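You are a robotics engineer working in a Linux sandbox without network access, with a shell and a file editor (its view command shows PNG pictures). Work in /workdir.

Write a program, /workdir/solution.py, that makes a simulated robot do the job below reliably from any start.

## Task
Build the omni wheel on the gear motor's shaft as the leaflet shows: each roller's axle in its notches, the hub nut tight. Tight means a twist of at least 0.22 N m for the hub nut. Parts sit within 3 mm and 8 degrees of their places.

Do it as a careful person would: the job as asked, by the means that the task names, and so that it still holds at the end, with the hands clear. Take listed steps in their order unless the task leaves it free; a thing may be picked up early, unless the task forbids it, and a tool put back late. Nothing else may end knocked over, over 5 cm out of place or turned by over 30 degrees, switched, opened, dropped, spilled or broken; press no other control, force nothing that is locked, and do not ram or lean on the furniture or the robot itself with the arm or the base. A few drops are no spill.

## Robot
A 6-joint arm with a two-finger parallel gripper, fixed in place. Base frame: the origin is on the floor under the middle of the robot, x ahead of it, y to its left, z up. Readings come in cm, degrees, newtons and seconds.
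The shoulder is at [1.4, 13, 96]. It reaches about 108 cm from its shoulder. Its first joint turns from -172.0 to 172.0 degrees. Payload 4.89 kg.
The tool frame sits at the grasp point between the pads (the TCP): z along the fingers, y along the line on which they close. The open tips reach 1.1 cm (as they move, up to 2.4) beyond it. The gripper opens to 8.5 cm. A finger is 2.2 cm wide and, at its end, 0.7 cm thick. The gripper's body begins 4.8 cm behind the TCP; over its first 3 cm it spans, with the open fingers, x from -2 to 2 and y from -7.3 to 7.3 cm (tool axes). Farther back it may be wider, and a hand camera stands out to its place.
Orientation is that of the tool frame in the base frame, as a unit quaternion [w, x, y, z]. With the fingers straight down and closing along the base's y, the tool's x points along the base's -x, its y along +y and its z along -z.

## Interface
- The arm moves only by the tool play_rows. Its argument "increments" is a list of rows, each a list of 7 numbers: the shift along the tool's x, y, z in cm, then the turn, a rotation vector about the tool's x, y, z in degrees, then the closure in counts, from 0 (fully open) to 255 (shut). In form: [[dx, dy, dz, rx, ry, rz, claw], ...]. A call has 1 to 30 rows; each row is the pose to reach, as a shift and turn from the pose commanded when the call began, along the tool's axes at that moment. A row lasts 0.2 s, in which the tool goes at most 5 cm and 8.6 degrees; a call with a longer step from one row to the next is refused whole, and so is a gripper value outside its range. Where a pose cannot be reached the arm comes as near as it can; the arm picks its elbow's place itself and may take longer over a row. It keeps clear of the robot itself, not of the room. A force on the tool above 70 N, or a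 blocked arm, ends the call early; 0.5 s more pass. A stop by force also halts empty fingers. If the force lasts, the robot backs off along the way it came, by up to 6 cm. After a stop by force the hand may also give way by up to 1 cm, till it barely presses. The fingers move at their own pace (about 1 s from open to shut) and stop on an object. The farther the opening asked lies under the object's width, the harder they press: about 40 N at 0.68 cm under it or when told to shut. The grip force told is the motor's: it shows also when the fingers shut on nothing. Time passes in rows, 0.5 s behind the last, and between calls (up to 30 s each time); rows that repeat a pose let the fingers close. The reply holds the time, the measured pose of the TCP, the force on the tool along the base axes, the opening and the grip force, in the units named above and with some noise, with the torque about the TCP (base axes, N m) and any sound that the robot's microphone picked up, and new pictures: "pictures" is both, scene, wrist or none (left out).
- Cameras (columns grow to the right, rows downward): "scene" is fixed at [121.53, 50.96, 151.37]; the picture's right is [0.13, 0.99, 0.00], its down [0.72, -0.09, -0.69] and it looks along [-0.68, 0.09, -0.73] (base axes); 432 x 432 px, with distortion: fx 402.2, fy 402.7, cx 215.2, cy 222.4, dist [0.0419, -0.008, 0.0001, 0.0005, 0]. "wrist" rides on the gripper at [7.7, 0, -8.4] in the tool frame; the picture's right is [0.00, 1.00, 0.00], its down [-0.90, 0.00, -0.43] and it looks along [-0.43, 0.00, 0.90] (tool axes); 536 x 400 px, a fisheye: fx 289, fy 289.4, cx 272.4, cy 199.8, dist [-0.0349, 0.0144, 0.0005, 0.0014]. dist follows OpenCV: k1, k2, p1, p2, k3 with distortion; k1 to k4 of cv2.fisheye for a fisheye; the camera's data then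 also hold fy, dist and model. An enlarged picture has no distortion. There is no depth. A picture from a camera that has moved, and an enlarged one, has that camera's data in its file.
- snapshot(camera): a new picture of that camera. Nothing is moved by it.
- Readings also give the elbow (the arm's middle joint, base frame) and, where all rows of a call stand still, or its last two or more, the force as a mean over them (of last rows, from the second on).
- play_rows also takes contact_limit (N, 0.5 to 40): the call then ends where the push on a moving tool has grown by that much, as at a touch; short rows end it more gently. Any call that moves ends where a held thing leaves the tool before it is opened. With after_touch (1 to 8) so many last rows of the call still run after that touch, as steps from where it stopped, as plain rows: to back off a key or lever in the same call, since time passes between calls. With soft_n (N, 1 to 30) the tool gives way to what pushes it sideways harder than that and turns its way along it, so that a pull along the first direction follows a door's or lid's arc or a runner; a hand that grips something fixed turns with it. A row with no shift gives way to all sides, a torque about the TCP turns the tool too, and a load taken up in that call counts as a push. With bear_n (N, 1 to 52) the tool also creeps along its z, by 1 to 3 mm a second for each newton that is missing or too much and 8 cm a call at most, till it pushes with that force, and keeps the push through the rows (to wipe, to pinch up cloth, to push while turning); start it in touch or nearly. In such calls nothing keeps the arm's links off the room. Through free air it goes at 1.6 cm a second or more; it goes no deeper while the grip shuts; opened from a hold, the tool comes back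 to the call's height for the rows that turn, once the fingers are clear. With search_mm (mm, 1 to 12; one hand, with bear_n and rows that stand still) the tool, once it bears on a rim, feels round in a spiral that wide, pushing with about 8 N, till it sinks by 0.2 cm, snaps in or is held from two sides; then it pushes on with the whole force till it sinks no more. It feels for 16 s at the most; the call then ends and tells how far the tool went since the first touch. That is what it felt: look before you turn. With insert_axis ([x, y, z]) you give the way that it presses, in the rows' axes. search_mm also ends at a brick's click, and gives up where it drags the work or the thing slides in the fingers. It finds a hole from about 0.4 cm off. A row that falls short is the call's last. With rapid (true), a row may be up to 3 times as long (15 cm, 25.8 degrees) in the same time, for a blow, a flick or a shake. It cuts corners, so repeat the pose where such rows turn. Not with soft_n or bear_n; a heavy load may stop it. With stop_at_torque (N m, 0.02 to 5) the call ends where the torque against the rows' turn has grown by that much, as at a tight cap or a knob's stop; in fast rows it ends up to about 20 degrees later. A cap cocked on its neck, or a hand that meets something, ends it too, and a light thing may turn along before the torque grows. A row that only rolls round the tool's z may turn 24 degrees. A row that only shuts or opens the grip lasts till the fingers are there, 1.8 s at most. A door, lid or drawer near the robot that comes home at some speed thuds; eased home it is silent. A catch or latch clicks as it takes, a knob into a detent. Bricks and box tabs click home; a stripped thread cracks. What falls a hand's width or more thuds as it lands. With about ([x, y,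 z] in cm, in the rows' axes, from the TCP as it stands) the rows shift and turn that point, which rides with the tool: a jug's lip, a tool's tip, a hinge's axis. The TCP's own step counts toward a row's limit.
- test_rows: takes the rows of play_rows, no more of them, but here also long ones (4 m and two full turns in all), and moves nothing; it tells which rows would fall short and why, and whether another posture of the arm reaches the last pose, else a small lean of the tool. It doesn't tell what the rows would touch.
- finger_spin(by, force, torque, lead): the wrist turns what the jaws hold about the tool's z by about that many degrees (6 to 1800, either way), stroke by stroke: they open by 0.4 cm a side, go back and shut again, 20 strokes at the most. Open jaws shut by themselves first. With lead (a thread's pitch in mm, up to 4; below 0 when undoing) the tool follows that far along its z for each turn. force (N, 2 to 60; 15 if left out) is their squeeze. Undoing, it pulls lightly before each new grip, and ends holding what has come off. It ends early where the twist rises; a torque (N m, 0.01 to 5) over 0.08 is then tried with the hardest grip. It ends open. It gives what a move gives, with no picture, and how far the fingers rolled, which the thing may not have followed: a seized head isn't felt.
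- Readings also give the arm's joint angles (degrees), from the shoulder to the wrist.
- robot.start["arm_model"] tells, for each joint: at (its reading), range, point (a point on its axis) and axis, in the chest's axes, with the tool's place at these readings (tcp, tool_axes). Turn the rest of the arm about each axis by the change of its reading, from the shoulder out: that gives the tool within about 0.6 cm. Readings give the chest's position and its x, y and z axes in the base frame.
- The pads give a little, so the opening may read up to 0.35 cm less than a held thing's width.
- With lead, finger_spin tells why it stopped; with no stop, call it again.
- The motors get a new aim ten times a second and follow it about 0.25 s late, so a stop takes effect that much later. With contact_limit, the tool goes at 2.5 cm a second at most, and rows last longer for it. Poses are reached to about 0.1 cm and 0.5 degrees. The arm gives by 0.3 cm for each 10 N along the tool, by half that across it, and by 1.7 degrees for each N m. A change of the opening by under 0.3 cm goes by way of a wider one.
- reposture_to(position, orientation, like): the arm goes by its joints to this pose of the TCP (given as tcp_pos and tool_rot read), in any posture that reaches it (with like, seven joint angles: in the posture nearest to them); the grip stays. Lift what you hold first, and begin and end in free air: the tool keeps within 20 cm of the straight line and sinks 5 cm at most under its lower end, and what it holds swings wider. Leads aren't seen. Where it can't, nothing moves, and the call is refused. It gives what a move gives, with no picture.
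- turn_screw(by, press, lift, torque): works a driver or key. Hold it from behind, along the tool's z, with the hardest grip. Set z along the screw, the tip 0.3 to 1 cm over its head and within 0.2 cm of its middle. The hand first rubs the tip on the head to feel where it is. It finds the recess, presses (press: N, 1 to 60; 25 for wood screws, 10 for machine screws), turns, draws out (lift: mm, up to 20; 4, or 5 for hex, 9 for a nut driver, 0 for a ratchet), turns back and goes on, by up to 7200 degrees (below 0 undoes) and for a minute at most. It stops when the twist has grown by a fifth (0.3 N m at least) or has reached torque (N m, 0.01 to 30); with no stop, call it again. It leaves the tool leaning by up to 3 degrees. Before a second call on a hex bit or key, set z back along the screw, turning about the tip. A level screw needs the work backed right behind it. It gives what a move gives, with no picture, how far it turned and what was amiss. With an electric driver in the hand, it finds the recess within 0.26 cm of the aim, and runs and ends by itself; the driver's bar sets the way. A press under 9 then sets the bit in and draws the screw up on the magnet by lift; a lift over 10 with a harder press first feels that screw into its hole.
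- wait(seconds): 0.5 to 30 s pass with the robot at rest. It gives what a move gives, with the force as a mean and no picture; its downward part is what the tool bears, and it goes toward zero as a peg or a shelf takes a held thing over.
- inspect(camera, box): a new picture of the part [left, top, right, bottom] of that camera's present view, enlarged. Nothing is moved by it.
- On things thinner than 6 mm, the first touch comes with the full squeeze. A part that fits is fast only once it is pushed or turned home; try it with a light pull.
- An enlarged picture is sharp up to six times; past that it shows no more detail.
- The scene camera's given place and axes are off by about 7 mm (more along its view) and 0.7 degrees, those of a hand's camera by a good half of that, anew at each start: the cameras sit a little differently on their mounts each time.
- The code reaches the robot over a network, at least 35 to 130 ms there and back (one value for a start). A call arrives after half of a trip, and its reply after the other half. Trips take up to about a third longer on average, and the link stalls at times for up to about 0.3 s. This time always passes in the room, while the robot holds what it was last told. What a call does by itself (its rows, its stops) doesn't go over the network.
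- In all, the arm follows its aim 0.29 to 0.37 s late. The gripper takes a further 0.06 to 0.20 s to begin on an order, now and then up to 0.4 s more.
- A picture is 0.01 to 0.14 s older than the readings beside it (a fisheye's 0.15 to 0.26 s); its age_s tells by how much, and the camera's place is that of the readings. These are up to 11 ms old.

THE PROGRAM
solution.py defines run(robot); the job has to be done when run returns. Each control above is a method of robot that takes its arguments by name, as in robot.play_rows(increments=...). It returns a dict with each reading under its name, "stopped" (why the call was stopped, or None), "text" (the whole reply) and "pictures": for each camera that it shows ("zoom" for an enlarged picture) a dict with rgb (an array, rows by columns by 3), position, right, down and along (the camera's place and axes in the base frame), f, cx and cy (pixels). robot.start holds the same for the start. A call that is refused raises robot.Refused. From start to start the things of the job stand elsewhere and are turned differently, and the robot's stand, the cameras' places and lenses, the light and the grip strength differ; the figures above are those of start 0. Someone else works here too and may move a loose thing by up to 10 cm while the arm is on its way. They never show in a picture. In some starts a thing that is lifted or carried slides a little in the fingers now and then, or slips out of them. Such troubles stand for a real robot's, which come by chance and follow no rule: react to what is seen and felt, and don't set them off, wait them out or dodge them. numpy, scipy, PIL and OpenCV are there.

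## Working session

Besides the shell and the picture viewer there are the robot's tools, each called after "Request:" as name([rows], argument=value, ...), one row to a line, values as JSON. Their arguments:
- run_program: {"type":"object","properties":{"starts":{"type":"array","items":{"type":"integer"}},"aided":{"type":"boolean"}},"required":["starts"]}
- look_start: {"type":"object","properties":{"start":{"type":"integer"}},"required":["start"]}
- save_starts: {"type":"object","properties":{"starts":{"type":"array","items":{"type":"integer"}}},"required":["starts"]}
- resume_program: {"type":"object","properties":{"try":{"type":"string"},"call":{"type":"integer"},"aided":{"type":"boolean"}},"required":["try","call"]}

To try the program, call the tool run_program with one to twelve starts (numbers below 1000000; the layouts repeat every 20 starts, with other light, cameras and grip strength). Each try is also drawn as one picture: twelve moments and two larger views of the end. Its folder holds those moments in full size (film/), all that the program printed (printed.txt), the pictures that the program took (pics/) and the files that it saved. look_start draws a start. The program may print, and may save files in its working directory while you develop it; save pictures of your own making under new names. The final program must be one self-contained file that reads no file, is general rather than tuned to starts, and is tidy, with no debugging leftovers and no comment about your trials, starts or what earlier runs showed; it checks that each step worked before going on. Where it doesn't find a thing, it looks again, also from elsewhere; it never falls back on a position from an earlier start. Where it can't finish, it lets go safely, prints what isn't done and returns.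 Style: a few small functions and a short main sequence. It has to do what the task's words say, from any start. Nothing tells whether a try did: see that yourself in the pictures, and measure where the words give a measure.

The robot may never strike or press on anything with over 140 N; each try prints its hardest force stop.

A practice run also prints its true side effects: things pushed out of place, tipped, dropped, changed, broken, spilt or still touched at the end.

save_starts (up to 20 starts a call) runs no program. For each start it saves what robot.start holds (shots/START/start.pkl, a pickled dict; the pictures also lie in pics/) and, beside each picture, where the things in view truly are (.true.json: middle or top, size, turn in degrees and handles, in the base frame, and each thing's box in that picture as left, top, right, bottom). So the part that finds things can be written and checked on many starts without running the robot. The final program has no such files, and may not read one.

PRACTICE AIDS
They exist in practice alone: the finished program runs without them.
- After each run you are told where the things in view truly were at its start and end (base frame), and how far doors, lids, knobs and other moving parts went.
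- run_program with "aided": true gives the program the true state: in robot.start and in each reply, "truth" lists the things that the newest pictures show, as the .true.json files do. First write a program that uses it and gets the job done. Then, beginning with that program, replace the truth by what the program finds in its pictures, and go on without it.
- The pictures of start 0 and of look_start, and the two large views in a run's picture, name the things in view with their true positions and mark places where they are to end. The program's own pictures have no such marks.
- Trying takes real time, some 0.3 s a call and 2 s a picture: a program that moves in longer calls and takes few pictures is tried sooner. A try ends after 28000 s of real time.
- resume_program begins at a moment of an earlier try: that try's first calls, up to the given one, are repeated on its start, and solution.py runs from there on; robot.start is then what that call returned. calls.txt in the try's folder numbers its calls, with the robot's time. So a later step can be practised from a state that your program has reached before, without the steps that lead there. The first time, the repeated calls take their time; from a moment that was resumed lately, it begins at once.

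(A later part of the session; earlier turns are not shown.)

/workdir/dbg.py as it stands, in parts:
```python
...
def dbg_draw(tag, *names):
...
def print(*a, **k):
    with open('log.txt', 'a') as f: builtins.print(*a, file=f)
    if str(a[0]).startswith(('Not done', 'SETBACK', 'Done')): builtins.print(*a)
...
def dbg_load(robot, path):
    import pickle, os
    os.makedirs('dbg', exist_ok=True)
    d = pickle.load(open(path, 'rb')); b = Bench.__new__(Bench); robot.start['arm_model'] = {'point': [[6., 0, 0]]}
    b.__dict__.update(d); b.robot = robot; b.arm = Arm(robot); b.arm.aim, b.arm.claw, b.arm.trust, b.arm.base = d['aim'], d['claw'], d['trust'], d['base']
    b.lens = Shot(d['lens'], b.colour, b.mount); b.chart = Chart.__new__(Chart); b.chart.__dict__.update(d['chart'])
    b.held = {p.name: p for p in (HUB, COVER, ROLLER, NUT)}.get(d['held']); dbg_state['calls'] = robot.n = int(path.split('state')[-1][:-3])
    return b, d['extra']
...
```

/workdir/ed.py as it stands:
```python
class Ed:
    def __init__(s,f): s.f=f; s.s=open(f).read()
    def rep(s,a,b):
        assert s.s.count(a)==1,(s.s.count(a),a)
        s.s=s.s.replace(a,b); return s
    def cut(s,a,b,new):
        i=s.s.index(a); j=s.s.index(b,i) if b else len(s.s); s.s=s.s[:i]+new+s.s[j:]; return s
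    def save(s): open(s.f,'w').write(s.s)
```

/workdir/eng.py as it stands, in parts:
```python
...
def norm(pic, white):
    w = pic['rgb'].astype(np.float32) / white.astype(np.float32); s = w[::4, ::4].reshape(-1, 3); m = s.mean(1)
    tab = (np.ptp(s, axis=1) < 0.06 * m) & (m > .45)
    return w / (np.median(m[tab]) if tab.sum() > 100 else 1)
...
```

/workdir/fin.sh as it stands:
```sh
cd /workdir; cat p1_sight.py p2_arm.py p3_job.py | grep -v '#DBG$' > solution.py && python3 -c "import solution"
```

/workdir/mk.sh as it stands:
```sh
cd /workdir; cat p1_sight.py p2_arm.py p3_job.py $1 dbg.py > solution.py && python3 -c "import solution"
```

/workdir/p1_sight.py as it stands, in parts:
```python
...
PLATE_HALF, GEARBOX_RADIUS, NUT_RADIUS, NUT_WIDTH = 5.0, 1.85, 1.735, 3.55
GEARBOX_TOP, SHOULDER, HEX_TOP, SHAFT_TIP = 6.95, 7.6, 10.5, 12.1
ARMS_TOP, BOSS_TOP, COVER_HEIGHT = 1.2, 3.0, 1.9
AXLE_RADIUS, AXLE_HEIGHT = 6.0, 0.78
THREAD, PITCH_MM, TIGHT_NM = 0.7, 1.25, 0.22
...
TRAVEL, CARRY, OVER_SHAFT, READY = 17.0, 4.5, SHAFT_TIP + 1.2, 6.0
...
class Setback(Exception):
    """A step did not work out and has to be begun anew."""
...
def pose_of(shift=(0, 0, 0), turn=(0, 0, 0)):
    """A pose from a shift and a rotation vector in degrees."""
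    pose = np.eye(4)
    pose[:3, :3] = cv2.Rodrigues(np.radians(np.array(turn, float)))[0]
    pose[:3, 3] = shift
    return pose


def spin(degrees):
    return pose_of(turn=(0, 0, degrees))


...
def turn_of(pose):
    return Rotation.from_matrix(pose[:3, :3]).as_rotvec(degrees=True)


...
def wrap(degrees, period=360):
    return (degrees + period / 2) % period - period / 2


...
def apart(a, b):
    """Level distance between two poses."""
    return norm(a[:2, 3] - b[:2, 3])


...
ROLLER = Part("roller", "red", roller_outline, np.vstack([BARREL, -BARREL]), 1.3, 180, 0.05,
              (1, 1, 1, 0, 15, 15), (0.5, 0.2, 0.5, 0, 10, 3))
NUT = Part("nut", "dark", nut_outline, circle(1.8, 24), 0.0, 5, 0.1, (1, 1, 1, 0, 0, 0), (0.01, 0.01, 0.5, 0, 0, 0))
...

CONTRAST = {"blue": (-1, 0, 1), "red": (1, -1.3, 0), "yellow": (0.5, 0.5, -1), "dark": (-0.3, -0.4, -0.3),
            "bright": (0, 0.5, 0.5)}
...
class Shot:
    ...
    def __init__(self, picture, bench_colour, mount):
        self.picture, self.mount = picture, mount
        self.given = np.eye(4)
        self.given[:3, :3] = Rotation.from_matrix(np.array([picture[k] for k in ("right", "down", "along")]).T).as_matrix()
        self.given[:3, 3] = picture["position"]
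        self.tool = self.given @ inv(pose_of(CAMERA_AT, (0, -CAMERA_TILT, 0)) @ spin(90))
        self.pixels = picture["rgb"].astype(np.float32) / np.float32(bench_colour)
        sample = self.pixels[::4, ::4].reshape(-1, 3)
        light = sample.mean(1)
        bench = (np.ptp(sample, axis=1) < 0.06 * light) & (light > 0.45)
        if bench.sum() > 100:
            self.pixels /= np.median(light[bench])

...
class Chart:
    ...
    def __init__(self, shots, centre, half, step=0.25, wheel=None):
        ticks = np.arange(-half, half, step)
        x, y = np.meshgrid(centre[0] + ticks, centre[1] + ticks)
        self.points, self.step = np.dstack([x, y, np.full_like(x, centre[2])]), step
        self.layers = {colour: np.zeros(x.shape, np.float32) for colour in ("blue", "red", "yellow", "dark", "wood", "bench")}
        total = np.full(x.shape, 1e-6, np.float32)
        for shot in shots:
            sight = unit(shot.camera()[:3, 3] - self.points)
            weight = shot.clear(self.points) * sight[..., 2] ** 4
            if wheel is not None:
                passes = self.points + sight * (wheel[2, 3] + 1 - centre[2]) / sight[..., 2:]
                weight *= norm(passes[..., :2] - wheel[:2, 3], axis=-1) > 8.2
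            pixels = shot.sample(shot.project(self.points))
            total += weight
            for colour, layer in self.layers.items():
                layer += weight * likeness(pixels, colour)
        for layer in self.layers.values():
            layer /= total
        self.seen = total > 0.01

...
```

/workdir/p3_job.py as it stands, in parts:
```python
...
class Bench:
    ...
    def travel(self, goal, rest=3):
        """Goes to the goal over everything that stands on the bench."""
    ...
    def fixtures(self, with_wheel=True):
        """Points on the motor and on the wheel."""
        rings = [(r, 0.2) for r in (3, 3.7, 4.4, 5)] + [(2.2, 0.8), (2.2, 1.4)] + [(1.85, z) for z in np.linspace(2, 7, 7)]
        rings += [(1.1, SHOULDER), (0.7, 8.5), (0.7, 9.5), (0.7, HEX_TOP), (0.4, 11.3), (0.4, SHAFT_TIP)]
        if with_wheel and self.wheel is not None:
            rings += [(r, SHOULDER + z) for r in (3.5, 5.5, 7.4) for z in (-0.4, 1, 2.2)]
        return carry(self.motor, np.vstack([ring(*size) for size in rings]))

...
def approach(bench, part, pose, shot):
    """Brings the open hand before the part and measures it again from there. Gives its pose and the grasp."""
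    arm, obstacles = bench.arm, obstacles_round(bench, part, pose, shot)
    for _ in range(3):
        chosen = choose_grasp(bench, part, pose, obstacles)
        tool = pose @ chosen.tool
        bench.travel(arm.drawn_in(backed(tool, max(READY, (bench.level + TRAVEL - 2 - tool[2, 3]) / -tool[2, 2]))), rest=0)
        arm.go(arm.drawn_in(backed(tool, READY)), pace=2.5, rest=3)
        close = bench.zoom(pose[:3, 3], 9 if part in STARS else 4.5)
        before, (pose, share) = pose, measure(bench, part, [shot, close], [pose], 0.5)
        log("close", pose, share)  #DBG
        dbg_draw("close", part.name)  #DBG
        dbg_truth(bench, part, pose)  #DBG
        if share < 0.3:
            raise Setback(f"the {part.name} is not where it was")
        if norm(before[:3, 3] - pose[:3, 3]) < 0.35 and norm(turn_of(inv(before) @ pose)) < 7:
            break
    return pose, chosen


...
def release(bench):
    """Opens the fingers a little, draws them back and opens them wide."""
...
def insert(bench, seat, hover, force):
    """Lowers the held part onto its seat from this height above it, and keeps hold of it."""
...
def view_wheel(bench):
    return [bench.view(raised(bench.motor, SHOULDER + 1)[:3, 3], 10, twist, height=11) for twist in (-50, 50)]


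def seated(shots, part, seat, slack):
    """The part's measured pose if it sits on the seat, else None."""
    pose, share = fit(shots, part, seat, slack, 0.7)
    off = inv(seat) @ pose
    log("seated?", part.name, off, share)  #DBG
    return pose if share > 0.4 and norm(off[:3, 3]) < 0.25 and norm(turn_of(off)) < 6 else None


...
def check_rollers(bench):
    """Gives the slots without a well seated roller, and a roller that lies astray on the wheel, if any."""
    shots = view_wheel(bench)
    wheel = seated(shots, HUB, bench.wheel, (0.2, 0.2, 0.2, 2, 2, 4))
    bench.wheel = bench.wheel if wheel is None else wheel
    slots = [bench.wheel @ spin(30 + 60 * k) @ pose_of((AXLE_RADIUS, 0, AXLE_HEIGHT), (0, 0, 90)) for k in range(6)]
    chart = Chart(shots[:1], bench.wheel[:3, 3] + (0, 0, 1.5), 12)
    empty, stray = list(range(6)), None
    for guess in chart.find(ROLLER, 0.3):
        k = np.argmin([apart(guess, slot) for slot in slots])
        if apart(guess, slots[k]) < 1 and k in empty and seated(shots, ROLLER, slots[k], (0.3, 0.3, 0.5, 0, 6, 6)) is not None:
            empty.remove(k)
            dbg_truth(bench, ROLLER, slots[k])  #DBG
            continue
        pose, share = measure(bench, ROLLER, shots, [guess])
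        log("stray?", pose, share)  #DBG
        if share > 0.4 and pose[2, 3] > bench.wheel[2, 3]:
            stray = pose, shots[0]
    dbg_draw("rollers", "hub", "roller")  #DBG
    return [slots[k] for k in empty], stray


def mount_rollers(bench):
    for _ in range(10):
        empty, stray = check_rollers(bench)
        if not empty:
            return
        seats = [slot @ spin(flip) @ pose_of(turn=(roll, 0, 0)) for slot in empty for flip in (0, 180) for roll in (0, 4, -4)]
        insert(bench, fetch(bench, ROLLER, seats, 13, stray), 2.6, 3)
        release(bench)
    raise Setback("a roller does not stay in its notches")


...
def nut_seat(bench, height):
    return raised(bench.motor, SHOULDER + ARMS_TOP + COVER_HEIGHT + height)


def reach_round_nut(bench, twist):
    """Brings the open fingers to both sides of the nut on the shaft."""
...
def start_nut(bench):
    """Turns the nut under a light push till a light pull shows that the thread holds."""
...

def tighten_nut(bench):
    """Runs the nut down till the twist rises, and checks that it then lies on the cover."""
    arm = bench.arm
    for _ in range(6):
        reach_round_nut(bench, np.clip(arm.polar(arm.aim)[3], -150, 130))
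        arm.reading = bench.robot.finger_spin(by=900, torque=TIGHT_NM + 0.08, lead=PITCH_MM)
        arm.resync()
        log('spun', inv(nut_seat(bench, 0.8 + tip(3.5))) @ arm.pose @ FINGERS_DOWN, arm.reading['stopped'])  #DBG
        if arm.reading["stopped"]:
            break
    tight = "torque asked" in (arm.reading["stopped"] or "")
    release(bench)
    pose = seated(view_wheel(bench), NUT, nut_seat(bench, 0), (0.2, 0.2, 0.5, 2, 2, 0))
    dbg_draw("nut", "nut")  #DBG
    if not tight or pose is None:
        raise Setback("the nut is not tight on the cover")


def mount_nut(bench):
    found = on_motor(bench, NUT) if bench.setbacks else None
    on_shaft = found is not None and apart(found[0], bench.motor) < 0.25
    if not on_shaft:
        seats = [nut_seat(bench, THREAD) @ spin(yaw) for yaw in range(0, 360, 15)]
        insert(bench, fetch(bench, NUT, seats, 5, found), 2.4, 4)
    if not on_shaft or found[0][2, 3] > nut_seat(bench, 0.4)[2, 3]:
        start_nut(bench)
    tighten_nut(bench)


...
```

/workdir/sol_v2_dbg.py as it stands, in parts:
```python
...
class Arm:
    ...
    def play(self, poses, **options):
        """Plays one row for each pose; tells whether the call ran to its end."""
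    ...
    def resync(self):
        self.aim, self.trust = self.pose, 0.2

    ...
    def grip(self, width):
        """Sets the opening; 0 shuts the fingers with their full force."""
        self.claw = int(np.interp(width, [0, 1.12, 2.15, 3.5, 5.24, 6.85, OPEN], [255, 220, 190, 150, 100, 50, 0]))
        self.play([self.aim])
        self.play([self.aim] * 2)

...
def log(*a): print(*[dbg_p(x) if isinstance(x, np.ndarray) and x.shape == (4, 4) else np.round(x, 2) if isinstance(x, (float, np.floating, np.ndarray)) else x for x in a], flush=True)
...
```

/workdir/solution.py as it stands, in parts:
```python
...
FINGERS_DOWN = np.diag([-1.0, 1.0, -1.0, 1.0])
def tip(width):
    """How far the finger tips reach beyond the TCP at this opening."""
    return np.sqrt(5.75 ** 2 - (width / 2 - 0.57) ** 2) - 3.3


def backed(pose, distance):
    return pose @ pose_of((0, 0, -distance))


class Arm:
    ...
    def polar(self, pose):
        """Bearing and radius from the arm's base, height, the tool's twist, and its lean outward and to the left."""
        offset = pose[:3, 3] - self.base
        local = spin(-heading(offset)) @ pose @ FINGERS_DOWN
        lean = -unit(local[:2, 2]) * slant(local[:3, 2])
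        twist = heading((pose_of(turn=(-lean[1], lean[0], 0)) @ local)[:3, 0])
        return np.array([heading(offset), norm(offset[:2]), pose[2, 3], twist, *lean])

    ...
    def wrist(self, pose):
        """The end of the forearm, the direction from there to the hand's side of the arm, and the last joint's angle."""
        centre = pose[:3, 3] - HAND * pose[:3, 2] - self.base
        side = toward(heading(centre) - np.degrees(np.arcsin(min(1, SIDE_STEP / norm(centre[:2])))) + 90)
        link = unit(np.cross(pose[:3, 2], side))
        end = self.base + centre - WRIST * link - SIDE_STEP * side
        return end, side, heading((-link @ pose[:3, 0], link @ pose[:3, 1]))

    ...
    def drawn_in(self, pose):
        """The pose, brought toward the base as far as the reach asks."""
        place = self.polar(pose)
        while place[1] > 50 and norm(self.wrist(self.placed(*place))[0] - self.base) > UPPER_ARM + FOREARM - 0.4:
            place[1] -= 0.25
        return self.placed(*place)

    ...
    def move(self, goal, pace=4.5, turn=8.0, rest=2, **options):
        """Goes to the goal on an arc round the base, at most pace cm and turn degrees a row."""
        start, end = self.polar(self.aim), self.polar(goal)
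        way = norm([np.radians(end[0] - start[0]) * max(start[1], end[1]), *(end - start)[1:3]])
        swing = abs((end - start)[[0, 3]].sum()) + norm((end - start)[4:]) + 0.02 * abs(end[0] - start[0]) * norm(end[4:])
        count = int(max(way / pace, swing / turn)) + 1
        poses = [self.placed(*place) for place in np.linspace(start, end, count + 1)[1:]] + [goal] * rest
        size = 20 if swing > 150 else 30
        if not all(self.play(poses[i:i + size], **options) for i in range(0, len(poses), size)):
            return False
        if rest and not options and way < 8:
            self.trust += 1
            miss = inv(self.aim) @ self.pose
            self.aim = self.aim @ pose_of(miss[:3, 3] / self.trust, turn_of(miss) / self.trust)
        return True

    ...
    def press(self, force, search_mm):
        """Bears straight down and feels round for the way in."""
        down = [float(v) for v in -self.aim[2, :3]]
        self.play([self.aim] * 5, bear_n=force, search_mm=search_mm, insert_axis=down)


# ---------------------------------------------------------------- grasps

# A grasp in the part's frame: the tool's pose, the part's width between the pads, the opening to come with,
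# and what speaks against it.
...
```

```bash
cd /workdir && tail -8 runs/018_start51/calls.txt | cut -c1-200; ls runs/018_start51/state*; tail -12 runs/018_start51/log.txt | cut -c1-260; cat x3.py | head -30
```

```text
695 1296.2 s play_rows
696 1297.5 s play_rows
697 1298.7 s play_rows
698 1300.2 s play_rows
699 1300.3 s inspect
700 1304.3 s play_rows
701 1304.4 s inspect
702 1306.2 s play_rows
runs/018_start51/state0.pk
runs/018_start51/state128.pk
runs/018_start51/state194.pk
runs/018_start51/state20.pk
runs/018_start51/state208.pk
runs/018_start51/state228.pk
runs/018_start51/state257.pk
runs/018_start51/state313.pk
runs/018_start51/state342.pk
runs/018_start51/state37.pk
runs/018_start51/state425.pk
runs/018_start51/state477.pk
runs/018_start51/state491.pk
runs/018_start51/state560.pk
runs/018_start51/state573.pk
runs/018_start51/state666.pk
down [-0.02 -0.09 0.64 | -0.2 -0.1 0.2]
   t=1095 [52.93, 61.66, 87.97] ['bear_n', 'search_mm', 'insert_axis'] stopped: row 5: it sank and bears again, or is held F [-1.3, -0.9, -0.6] miss [0.08 0.10 0.63 | -0.3 -0.5 0.1]
pressed [-0.05 0.02 0.01 | 0.0 -0.5 -0.0]
   t=1109 [53.05, 61.81, 87.62] ['bear_n'] stopped:  F [1.7, -1.3, 6.9] miss [-0.02 -0.13 0.07 | -0.1 -0.2 -0.0]
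   t=1114 [53.0, 61.73, 87.6] ['bear_n'] stopped:  F [-0.4, -3.9, 7.1] miss [-0.08 -0.05 0.02 | -0.0 -0.5 -0.2]
   t=1117 [53.0, 61.73, 87.6] ['contact_limit'] stopped: row 5: the force on the tool changed by as F [1.8, -3.0, -0.5] miss [0.00 -0.00 0.63 | 0.0 -0.1 -0.1]
started [-0.02 -0.06 -0.17 | -117.4 -0.3 0.3] True 3.56 [1.8, -3.0, -0.5]
spun [0.03 0.00 -0.23 | -117.2 0.2 0.1] None
spun [-0.00 -0.05 -0.25 | -117.2 0.2 0.0] None
spun [0.01 -0.00 -0.03 | -20.9 0.7 0.1] the twist at the wrist rose to the torque asked for
seated? nut [-0.03 0.02 -0.03 | 0.0 -0.2 -0.7] 0.99
Done: the wheel is built and its nut is tight.

def run(robot):
    import json
    bench = Bench(robot); arm = bench.arm
    hub = spot_hub(bench); b = heading(hub[:3, 3] - arm.base); seen = []
    for turn, radius, lean in ((25, 55, 25), (-10, 55, 25), (-30, 55, 25)):
        arm.go(arm.placed(b + turn, radius, bench.level + 45, 0, lean), rest=3)
        r = robot.snapshot(camera='wrist'); T = r['truth']; T = T['things'] if isinstance(T, dict) else T
        seen += T
    json.dump(seen, open('seen.json', 'w'))
```

```bash
cd /workdir && cat > x6.py <<'EOF'

def run(robot):
    bench, _ = dbg_load(robot, '/workdir/runs/018_start51/state666.pk'); arm = bench.arm
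    arm.resync(); arm.claw = 0; bench.held = None
    reach_round_nut(bench, 0)
    arm.grip(0)
    start = arm.pose
    def tq():
        v = []
        for _ in range(4):
            r = robot.wait(seconds=0.5); v.append(r['wrist_torque'][2])
        return np.mean(v)
    t0 = tq()
    builtins.print('zero', round(t0, 3), arm.width, arm.reading['grip_force'])
    for k in range(24):
        arm.play([arm.aim @ spin(0.75)] * 2)
        t = tq() - t0
        builtins.print('%.1f:%.3f' % (turn_of(inv(start) @ arm.pose)[2], t), end='  ')
        if abs(t) > 0.33: break
    builtins.print()
    release(bench)
EOF
python3 - <<'EOF'
import re
s=open('/workdir/dbg.py').read()
if 'def wrap' not in s:
    open('/workdir/dbg.py','w').write('def wrap(degrees, period=360): return (degrees + period / 2) % period - period / 2\n'+s)
EOF
cp runs/018_start51/state666.pk v/s666.pk; sh mk.sh x6.py
```

```text
(no output)
```

Request:
resume_program(try="018_start51", call=702)

```text
start 51: the program ran to its end; ended at 1334 s after 21 calls; force stops 0; side effects: none; picture: runs/019_start51/film.png
truly, at the start (base frame, cm): notched hub middle [32.4, 62.7, 75.5], turned 92.0 degrees; hub cover middle [68.8, 63.1, 74.9], turned -64.0 degrees; roller middle [25.0, 45.9, 75.3], turned -74.0 degrees; roller middle [40.0, 47.5, 76.1], turned 0.0 degrees; roller middle [47.5, 62.1, 75.8], turned -93.0 degrees; roller middle [51.3, 55.3, 75.5], turned -15.0 degrees; roller middle [76.1, 45.5, 75.3], turned 43.0 degrees; roller middle [48.1, 44.2, 76.1], turned 167.0 degrees; hub nut middle [90.1, 60.3, 74.8], turned 158.0 degrees; thumb nut middle [18.5, 46.8, 74.8], turned -90.0 degrees; thumb nut middle [18.5, 52.8, 74.8], turned -90.0 degrees; stereo camera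 middle [8.5, 46.3, 75.3], turned 0.0 degrees; thumb nut middle [18.5, 58.8, 74.8], turned -90.0 degrees; stop cap middle [9.5, 52.8, 75.2], turned 0.0 degrees; roller board middle [49.0, 47.5, 74.5], turned 0.0 degrees; camera mast middle [-3.2, 47.3, 79.9], turned 0.0 degrees
truly, at the end (base frame, cm): notched hub middle [53.0, 61.8, 83.1], turned 119.0 degrees; hub cover middle [53.0, 61.8, 83.7], turned 179.0 degrees; roller middle [56.0, 66.9, 82.4], turned -120.0 degrees; roller middle [50.1, 67.0, 82.4], turned -61.0 degrees; roller middle [47.0, 61.8, 82.4], turned -1.0 degrees; roller middle [49.9, 56.6, 82.4], turned -120.0 degrees; roller middle [56.0, 56.6, 82.4], turned 120.0 degrees; roller middle [59.0, 61.6, 82.4], turned 0.0 degrees; hub nut middle [53.0, 61.8, 85.5], turned -150.0 degrees; roller board middle [49.0, 47.5, 74.5], turned 0.0 degrees; leaflet middle [43.9, 90.3, 87.3], turned 18.0 degrees; laser scanner middle [19.5, 67.8, 75.9], turned 0.0 degrees; thumb nut middle [18.5, 58.8, 74.8], turned -90.0 degrees; thumb nut middle [18.5, 52.8, 74.8], turned -90.0 degrees; thumb nut middle [18.5, 46.8, 74.8], turned -90.0 degrees
zero -0.135 3.33 42.1
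0.4:0.333
```

```bash
cd /workdir && cat > x6.py <<'EOF'

def run(robot):
    bench, _ = dbg_load(robot, '/workdir/v/s666.pk') if False else dbg_load(robot, '/workdir/runs/018_start51/state666.pk'); arm = bench.arm
    arm.resync(); arm.claw = 0; bench.held = None
    reach_round_nut(bench, 0)
    def tq():
        v = []
        for _ in range(4):
            r = robot.wait(seconds=0.5); v.append(r['wrist_torque'][2])
        return np.mean(v)
    t0 = tq()
    arm.grip(0)
    start = arm.pose
    builtins.print('free-air zero', round(t0, 3), 'gripped', round(tq() - t0, 3), arm.width, arm.reading['grip_force'])
    for k in range(20):
        arm.play([arm.aim @ spin(0.5)] * 2)
        t = tq() - t0
        builtins.print('%.1f:%.3f' % (turn_of(inv(start) @ arm.pose)[2], t), end='  ')
        if abs(t) > 0.42: break
    builtins.print()
    release(bench)
EOF
sh mk.sh x6.py
```

```text
(no output)
```

Request:
resume_program(try="018_start51", call=702)

```text
start 51: the program ran to its end; ended at 1444 s after 120 calls; force stops 0; side effects: none; picture: runs/020_start51/film.png
truly, at the start (base frame, cm): notched hub middle [32.4, 62.7, 75.5], turned 92.0 degrees; hub cover middle [68.8, 63.1, 74.9], turned -64.0 degrees; roller middle [25.0, 45.9, 75.3], turned -74.0 degrees; roller middle [40.0, 47.5, 76.1], turned 0.0 degrees; roller middle [47.5, 62.1, 75.8], turned -93.0 degrees; roller middle [51.3, 55.3, 75.5], turned -15.0 degrees; roller middle [76.1, 45.5, 75.3], turned 43.0 degrees; roller middle [48.1, 44.2, 76.1], turned 167.0 degrees; hub nut middle [90.1, 60.3, 74.8], turned 158.0 degrees; thumb nut middle [18.5, 46.8, 74.8], turned -90.0 degrees; thumb nut middle [18.5, 52.8, 74.8], turned -90.0 degrees; stereo camera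 middle [8.5, 46.3, 75.3], turned 0.0 degrees; thumb nut middle [18.5, 58.8, 74.8], turned -90.0 degrees; stop cap middle [9.5, 52.8, 75.2], turned 0.0 degrees; roller board middle [49.0, 47.5, 74.5], turned 0.0 degrees; camera mast middle [-3.2, 47.3, 79.9], turned 0.0 degrees
truly, at the end (base frame, cm): notched hub middle [53.0, 61.8, 83.1], turned 118.0 degrees; hub cover middle [53.0, 61.8, 83.7], turned 178.0 degrees; roller middle [56.1, 66.9, 82.4], turned -121.0 degrees; roller middle [50.2, 67.0, 82.4], turned -62.0 degrees; roller middle [47.0, 61.9, 82.4], turned -1.0 degrees; roller middle [49.9, 56.7, 82.4], turned -121.0 degrees; roller middle [55.9, 56.5, 82.4], turned 119.0 degrees; roller middle [59.0, 61.6, 82.4], turned -1.0 degrees; hub nut middle [53.0, 61.8, 85.5], turned -158.0 degrees; roller board middle [49.0, 47.5, 74.5], turned 0.0 degrees; leaflet middle [43.9, 90.3, 87.3], turned 18.0 degrees; laser scanner middle [19.5, 67.8, 75.9], turned 0.0 degrees; thumb nut middle [18.5, 58.8, 74.8], turned -90.0 degrees; thumb nut middle [18.5, 52.8, 74.8], turned -90.0 degrees; thumb nut middle [18.5, 46.8, 74.8], turned -90.0 degrees
free-air zero -0.015 gripped 0.145 3.28 41.8
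0.1:0.188  0.4:0.057  0.9:0.240  1.4:0.140  1.8:0.292  2.3:0.283  2.7:0.258  3.0:0.312  3.7:0.283  4.3:0.295  4.8:0.210  5.3:0.277  5.7:0.328  6.2:0.370  6.7:0.420  7.2:0.340  7.7:0.352  8.2:0.393  8.7:0.342  9.0:0.388
```

```bash
cd /workdir && python3 - <<'EOF'
from ed import Ed
Ed('p3_job.py').rep("torque=TIGHT_NM + 0.08","torque=1.6 * TIGHT_NM").save()
EOF
cat > x7.py <<'EOF'

def run(robot):
    import os
    bench, seat = dbg_load(robot, open('/workdir/v/which').read().strip()); arm = bench.arm
    insert(bench, seat, 2.4, 4)
    start_nut(bench)
    spin_ = robot.finger_spin
    texts = []
    class R:
        Refused = robot.Refused
        def __getattr__(s, k): return getattr(robot, k)
        def finger_spin(s, **kw):
            r = spin_(**kw); texts.append(r['text']); return r
    bench.robot = R()
    tighten_nut(bench)
    builtins.print(texts[-1][:700])
    reach_round_nut(bench, 0)
    def tq(n=6):
        return np.mean([robot.wait(seconds=0.5)['wrist_torque'][2] for _ in range(n)])
    t0 = tq(12)
    arm.grip(0)
    start = arm.pose
    for k in range(22):
        arm.play([arm.aim @ spin(0.6 if k < 10 else 1.5)] * 2)
        t = tq() - t0
        builtins.print('%.1f:%.2f' % (turn_of(inv(start) @ arm.pose)[2], t), end=' ')
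        if abs(t) > 0.6: break
    builtins.print()
    release(bench)
EOF
echo /workdir/runs/018_start51/state666.pk > v/which; sh mk.sh x7.py; for r in 24 29 35; do grep saved runs/018_start$r/log.txt | tail -1; done
```

```text
saved 690 nut
saved 677 nut
saved 663 nut
```

Request:
resume_program(try="018_start51", call=666)

```text
start 51: the program ran to its end; ended at 1502 s after 215 calls; force stops 0; side effects: none; picture: runs/021_start51/film.png
truly, at the start (base frame, cm): notched hub middle [32.4, 62.7, 75.5], turned 92.0 degrees; hub cover middle [68.8, 63.1, 74.9], turned -64.0 degrees; roller middle [25.0, 45.9, 75.3], turned -74.0 degrees; roller middle [40.0, 47.5, 76.1], turned 0.0 degrees; roller middle [47.5, 62.1, 75.8], turned -93.0 degrees; roller middle [51.3, 55.3, 75.5], turned -15.0 degrees; roller middle [76.1, 45.5, 75.3], turned 43.0 degrees; roller middle [48.1, 44.2, 76.1], turned 167.0 degrees; hub nut middle [90.1, 60.3, 74.8], turned 158.0 degrees; thumb nut middle [18.5, 46.8, 74.8], turned -90.0 degrees; thumb nut middle [18.5, 52.8, 74.8], turned -90.0 degrees; stereo camera middle [8.5, 46.3, 75.3], turned 0.0 degrees; thumb nut middle [18.5, 58.8, 74.8], turned -90.0 degrees; stop cap middle [9.5, 52.8, 75.2], turned 0.0 degrees; roller board middle [49.0, 47.5, 74.5], turned 0.0 degrees; camera mast middle [-3.2, 47.3, 79.9], turned 0.0 degrees
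truly, at the end (base frame, cm): notched hub middle [53.0, 61.8, 83.1], turned 118.0 degrees; hub cover middle [53.0, 61.8, 83.7], turned 178.0 degrees; roller middle [56.1, 66.9, 82.4], turned -121.0 degrees; roller middle [50.2, 67.0, 82.4], turned -62.0 degrees; roller middle [47.0, 61.9, 82.4], turned -2.0 degrees; roller middle [49.9, 56.7, 82.4], turned -121.0 degrees; roller middle [55.9, 56.5, 82.4], turned 119.0 degrees; roller middle [59.0, 61.6, 82.4], turned -1.0 degrees; hub nut middle [53.0, 61.8, 85.5], turned -164.0 degrees; roller board middle [49.0, 47.5, 74.5], turned 0.0 degrees; leaflet middle [43.9, 90.3, 87.3], turned 18.0 degrees; laser scanner middle [19.5, 67.8, 75.9], turned 0.0 degrees; thumb nut middle [18.5, 58.8, 74.8], turned -90.0 degrees; thumb nut middle [18.5, 52.8, 74.8], turned -90.0 degrees; thumb nut middle [18.5, 46.8, 74.8], turned -90.0 degrees
time_s: 1284.5
tcp_pos: [53.0, 61.77, 87.7]
tool_rot: [-0.003, -0.147, 0.989, 0.001]
ft_force: [-0.1, -0.4, 0.5]
mean force: [-0.04, 0.06, -0.1]
wrist_torque: [-0.02, -0.01, 0.01]
width: 5.29
grip_force: 0.1
joint angles: [42.7, 44.9, 0.0, 66.4, 111.1, 89.7, 25.8]
elbow: [27.46, 21.14, 126.12]
chest position: [-0.0, 0.0, 95.98]
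chest axes: [[1.0, 0.0, 0.0], [0.0, 1.0, 0.0], [0.0, 0.0, 1.0]]
fingers rolled: 109.0
strokes: 3
stopped: the twist at the wrist rose to the torque asked for
0.3:0.25 0.8:0.29 1.4:0.28 2.0:0.28 2.8:0.27 3.2:0.27 3.8:0.25 4.3:0.27 4.9:0.32 5.6:0.39 6.7:0.38 7.7:0.44 9.2:0.52 10.7:0.56 12.4:0.50 13.8:0.51 15.3:0.55 16.9:0.41 18.3:0.39 20.0:0.41 21.7:0.35 23.0:0.42
```

```bash
cd /workdir && cat > x6.py <<'EOF'

def run(robot):
    bench, _ = dbg_load(robot, '/workdir/runs/018_start51/state666.pk'); arm = bench.arm
    arm.resync(); arm.claw = 0; bench.held = None
    reach_round_nut(bench, 0)
    def tq(n=4):
        return np.mean([robot.wait(seconds=0.5)['wrist_torque'][2] for _ in range(n)])
    t0 = tq(12)
    arm.grip(0)
    start = arm.pose
    for step in [-1] * 3 + [-3] * 17 + [3] * 17 + [1.5] * 8:
        arm.play([arm.aim @ spin(step)] * 2)
        t = tq() - t0
        builtins.print('%.0f:%.2f' % (turn_of(inv(start) @ arm.pose)[2], t), end=' ')
        if abs(t) > 0.5: break
    builtins.print()
    release(bench)
EOF
sh mk.sh x6.py
```

```text
(no output)
```

Request:
resume_program(try="018_start51", call=702)

```text
start 51: the program ran to its end; ended at 1579 s after 239 calls; force stops 0; side effects: none; picture: runs/022_start51/film.png
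truly, at the start (base frame, cm): notched hub middle [32.4, 62.7, 75.5], turned 92.0 degrees; hub cover middle [68.8, 63.1, 74.9], turned -64.0 degrees; roller middle [25.0, 45.9, 75.3], turned -74.0 degrees; roller middle [40.0, 47.5, 76.1], turned 0.0 degrees; roller middle [47.5, 62.1, 75.8], turned -93.0 degrees; roller middle [51.3, 55.3, 75.5], turned -15.0 degrees; roller middle [76.1, 45.5, 75.3], turned 43.0 degrees; roller middle [48.1, 44.2, 76.1], turned 167.0 degrees; hub nut middle [90.1, 60.3, 74.8], turned 158.0 degrees; thumb nut middle [18.5, 46.8, 74.8], turned -90.0 degrees; thumb nut middle [18.5, 52.8, 74.8], turned -90.0 degrees; stereo camera middle [8.5, 46.3, 75.3], turned 0.0 degrees; thumb nut middle [18.5, 58.8, 74.8], turned -90.0 degrees; stop cap middle [9.5, 52.8, 75.2], turned 0.0 degrees; roller board middle [49.0, 47.5, 74.5], turned 0.0 degrees; camera mast middle [-3.2, 47.3, 79.9], turned 0.0 degrees
truly, at the end (base frame, cm): notched hub middle [53.0, 61.8, 83.1], turned 119.0 degrees; hub cover middle [53.0, 61.8, 83.7], turned 179.0 degrees; roller middle [56.1, 66.9, 82.4], turned -120.0 degrees; roller middle [50.1, 67.0, 82.4], turned -61.0 degrees; roller middle [47.0, 61.9, 82.4], turned -1.0 degrees; roller middle [49.9, 56.6, 82.4], turned -121.0 degrees; roller middle [55.9, 56.6, 82.4], turned 120.0 degrees; roller middle [59.0, 61.6, 82.4], turned 0.0 degrees; hub nut middle [53.0, 61.8, 85.5], turned -153.0 degrees; roller board middle [49.0, 47.5, 74.5], turned 0.0 degrees; leaflet middle [43.9, 90.3, 87.3], turned 18.0 degrees; laser scanner middle [19.5, 67.8, 75.9], turned 0.0 degrees; thumb nut middle [18.5, 58.8, 74.8], turned -90.0 degrees; thumb nut middle [18.5, 52.8, 74.8], turned -90.0 degrees;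 thumb nut middle [18.5, 46.8, 74.8], turned -90.0 degrees
-0:-0.12 -1:-0.20 -2:-0.28 -5:-0.25 -8:-0.19 -12:-0.12 -14:-0.06 -18:-0.04 -21:-0.06 -24:-0.02 -27:-0.01 -30:0.00 -33:-0.01 -36:-0.02 -39:-0.00 -42:-0.02 -45:-0.01 -48:-0.00 -51:-0.01 -54:-0.01 -51:0.06 -48:0.04 -45:0.08 -42:0.06 -39:0.05 -36:0.04 -33:0.05 -30:0.02 -27:0.08 -24:0.06 -21:0.10 -18:0.08 -15:0.07 -12:0.02 -9:0.14 -7:0.19 -4:0.18 -2:0.24 -1:0.24 1:0.35 2:0.35 3:0.38 5:0.52
```

```bash
cd /workdir && cp p1_sight.py v/p1_v3.py && cp p2_arm.py v/p2_v3.py && cp p3_job.py v/p3_v3.py && python3 - <<'EOF'
from ed import Ed
e=Ed('p1_sight.py')
e.rep("ARMS_TOP, BOSS_TOP, COVER_HEIGHT = 1.2, 3.0, 1.9","ARMS_TOP, COVER_HEIGHT = 1.2, 1.9")
e.rep('''def wrap(degrees, period=360):
    return (degrees + period / 2) % period - period / 2


''','')
e.rep('''        self.given = np.eye(4)
        self.given[:3, :3] = Rotation.from_matrix(np.array([picture[k] for k in ("right", "down", "along")]).T).as_matrix()
        self.given[:3, 3] = picture["position"]
''','''        axes = np.array([picture["right"], picture["down"], picture["along"]]).T
        self.given = pose_of(picture["position"])
        self.given[:3, :3] = Rotation.from_matrix(axes).as_matrix()
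''')
e.rep('''        self.layers = {colour: np.zeros(x.shape, np.float32) for colour in ("blue", "red", "yellow", "dark", "wood", "bench")}
''','''        self.layers = {colour: np.zeros(x.shape, np.float32) for colour in CHART_COLOURS}
''')
e.rep('''CONTRAST = {"blue"''','''CHART_COLOURS = ("blue", "red", "yellow", "dark", "wood", "bench")
CONTRAST = {"blue"''')
e.save()
e=Ed('p2_arm.py')
e.rep('"""The end of the forearm, the direction from there to the hand\'s side of the arm, and the last joint\'s angle."""','"""The forearm\'s end, the direction from there to the hand\'s side of the arm, and the last joint\'s angle."""')
e.rep('''        way = norm([np.radians(end[0] - start[0]) * max(start[1], end[1]), *(end - start)[1:3]])
        swing = abs((end - start)[[0, 3]].sum()) + norm((end - start)[4:]) + 0.02 * abs(end[0] - start[0]) * norm(end[4:])
''','''        change = end - start
        way = norm([np.radians(change[0]) * max(start[1], end[1]), *change[1:3]])
        swing = abs(change[0] + change[3]) + norm(change[4:]) + 0.02 * abs(change[0]) * norm(end[4:])
''')
e.rep('''search_mm=search_mm, insert_axis=down)
''','''search_mm=search_mm, insert_axis=down)

    def torque(self, readings):
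        """The mean torque on the resting tool about the upright, in N m."""
        return np.mean([self.robot.wait(seconds=0.5)["wrist_torque"][2] for _ in range(readings)])
''')
e.save()
e=Ed('p3_job.py')
e.rep('''        rings = [(r, 0.2) for r in (3, 3.7, 4.4, 5)] + [(2.2, 0.8), (2.2, 1.4)] + [(1.85, z) for z in np.linspace(2, 7, 7)]
''','''        rings = [(r, 0.2) for r in (3, 3.7, 4.4, PLATE_HALF)] + [(2.2, 0.8), (2.2, 1.4)]
        rings += [(GEARBOX_RADIUS, z) for z in np.linspace(2, 7, 7)]
''')
e.rep('''        bench.travel(arm.drawn_in(backed(tool, max(READY, (bench.level + TRAVEL - 2 - tool[2, 3]) / -tool[2, 2]))), rest=0)
''','''        distance = max(READY, (bench.level + TRAVEL - 2 - tool[2, 3]) / -tool[2, 2])
        bench.travel(arm.drawn_in(backed(tool, distance)), rest=0)
''')
e.rep('''        if apart(guess, slots[k]) < 1 and k in empty and seated(shots, ROLLER, slots[k], (0.3, 0.3, 0.5, 0, 6, 6)) is not None:
''','''        at_slot = k in empty and apart(guess, slots[k]) < 1
        if at_slot and seated(shots, ROLLER, slots[k], (0.3, 0.3, 0.5, 0, 6, 6)) is not None:
''')
e.rep('''        seats = [slot @ spin(flip) @ pose_of(turn=(roll, 0, 0)) for slot in empty for flip in (0, 180) for roll in (0, 4, -4)]
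''','''        seats = [slot @ spin(flip) @ pose_of(turn=(roll, 0, 0))
                 for slot, flip, roll in product(empty, (0, 180), (0, 4, -4))]
''')
e.cut('def tighten_nut(bench):','def mount_nut(bench):','''def run_nut_down(bench):
    """Spins the nut till the twist rises."""
    arm = bench.arm
    for _ in range(6):
        reach_round_nut(bench, np.clip(arm.polar(arm.aim)[3], -150, 130))
        arm.reading = bench.robot.finger_spin(by=900, torque=TIGHT_NM + 0.08, lead=PITCH_MM)
        arm.resync()
        log('spun', inv(nut_seat(bench, 0.8 + tip(3.5))) @ arm.pose @ FINGERS_DOWN, arm.reading['stopped'])  #DBG
        if arm.reading["stopped"]:
            return
    raise Setback("the nut does not come down")


def tighten_nut(bench):
    """Turns the nut on by degrees till it bears well over the twist asked for. Gives that twist."""
    arm = bench.arm
    reach_round_nut(bench, 0)
    unloaded = arm.torque(8)
    arm.grip(0)
    for _ in range(30):
        arm.play([arm.aim @ spin(1.2)] * 2)
        twist = arm.torque(4) - unloaded
        log('twist', twist)  #DBG
        if twist > 1.6 * TIGHT_NM:
            return twist
    raise Setback("the nut does not get tight")


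''')
e.rep('''        start_nut(bench)
    tighten_nut(bench)
''','''        start_nut(bench)
    run_nut_down(bench)
    twist = tighten_nut(bench)
    release(bench)
    if seated(view_wheel(bench), NUT, nut_seat(bench, 0), (0.2, 0.2, 0.5, 2, 2, 0)) is None:
        raise Setback("the nut does not lie on the cover")
    dbg_draw("nut", "nut")  #DBG
    print(f"The nut bears a twist of {twist:.2f} N m.")
''')
e.save()
EOF
cat ed.py; sed -n '/^def run_nut_down/,/^# ---.*the job$/p' p3_job.py; sh fin.sh; awk 'length>120{print NR": "length}' solution.py
```

```text
class Ed:
    def __init__(s,f): s.f=f; s.s=open(f).read()
    def rep(s,a,b):
        assert s.s.count(a)==1,(s.s.count(a),a)
        s.s=s.s.replace(a,b); return s
    def cut(s,a,b,new):
        i=s.s.index(a); j=s.s.index(b,i) if b else len(s.s); s.s=s.s[:i]+new+s.s[j:]; return s
    def save(s): open(s.f,'w').write(s.s)
def run_nut_down(bench):
    """Spins the nut till the twist rises."""
    arm = bench.arm
    for _ in range(6):
        reach_round_nut(bench, np.clip(arm.polar(arm.aim)[3], -150, 130))
        arm.reading = bench.robot.finger_spin(by=900, torque=TIGHT_NM + 0.08, lead=PITCH_MM)
        arm.resync()
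        log('spun', inv(nut_seat(bench, 0.8 + tip(3.5))) @ arm.pose @ FINGERS_DOWN, arm.reading['stopped'])  #DBG
        if arm.reading["stopped"]:
            return
    raise Setback("the nut does not come down")


def tighten_nut(bench):
    """Turns the nut on by degrees till it bears well over the twist asked for. Gives that twist."""
    arm = bench.arm
    reach_round_nut(bench, 0)
    unloaded = arm.torque(8)
    arm.grip(0)
    for _ in range(30):
        arm.play([arm.aim @ spin(1.2)] * 2)
        twist = arm.torque(4) - unloaded
        log('twist', twist)  #DBG
        if twist > 1.6 * TIGHT_NM:
            return twist
    raise Setback("the nut does not get tight")


def mount_nut(bench):
    found = on_motor(bench, NUT) if bench.setbacks else None
    on_shaft = found is not None and apart(found[0], bench.motor) < 0.25
    if not on_shaft:
        seats = [nut_seat(bench, THREAD) @ spin(yaw) for yaw in range(0, 360, 15)]
        insert(bench, fetch(bench, NUT, seats, 5, found), 2.4, 4)
    if not on_shaft or found[0][2, 3] > nut_seat(bench, 0.4)[2, 3]:
        start_nut(bench)
    run_nut_down(bench)
    twist = tighten_nut(bench)
    release(bench)
    if seated(view_wheel(bench), NUT, nut_seat(bench, 0), (0.2, 0.2, 0.5, 2, 2, 0)) is None:
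        raise Setback("the nut does not lie on the cover")
    dbg_draw("nut", "nut")  #DBG
    print(f"The nut bears a twist of {twist:.2f} N m.")


# ---------------------------------------------------------------- the job
```

```bash
cd /workdir && sh mk.sh
```

```text
(no output)
```

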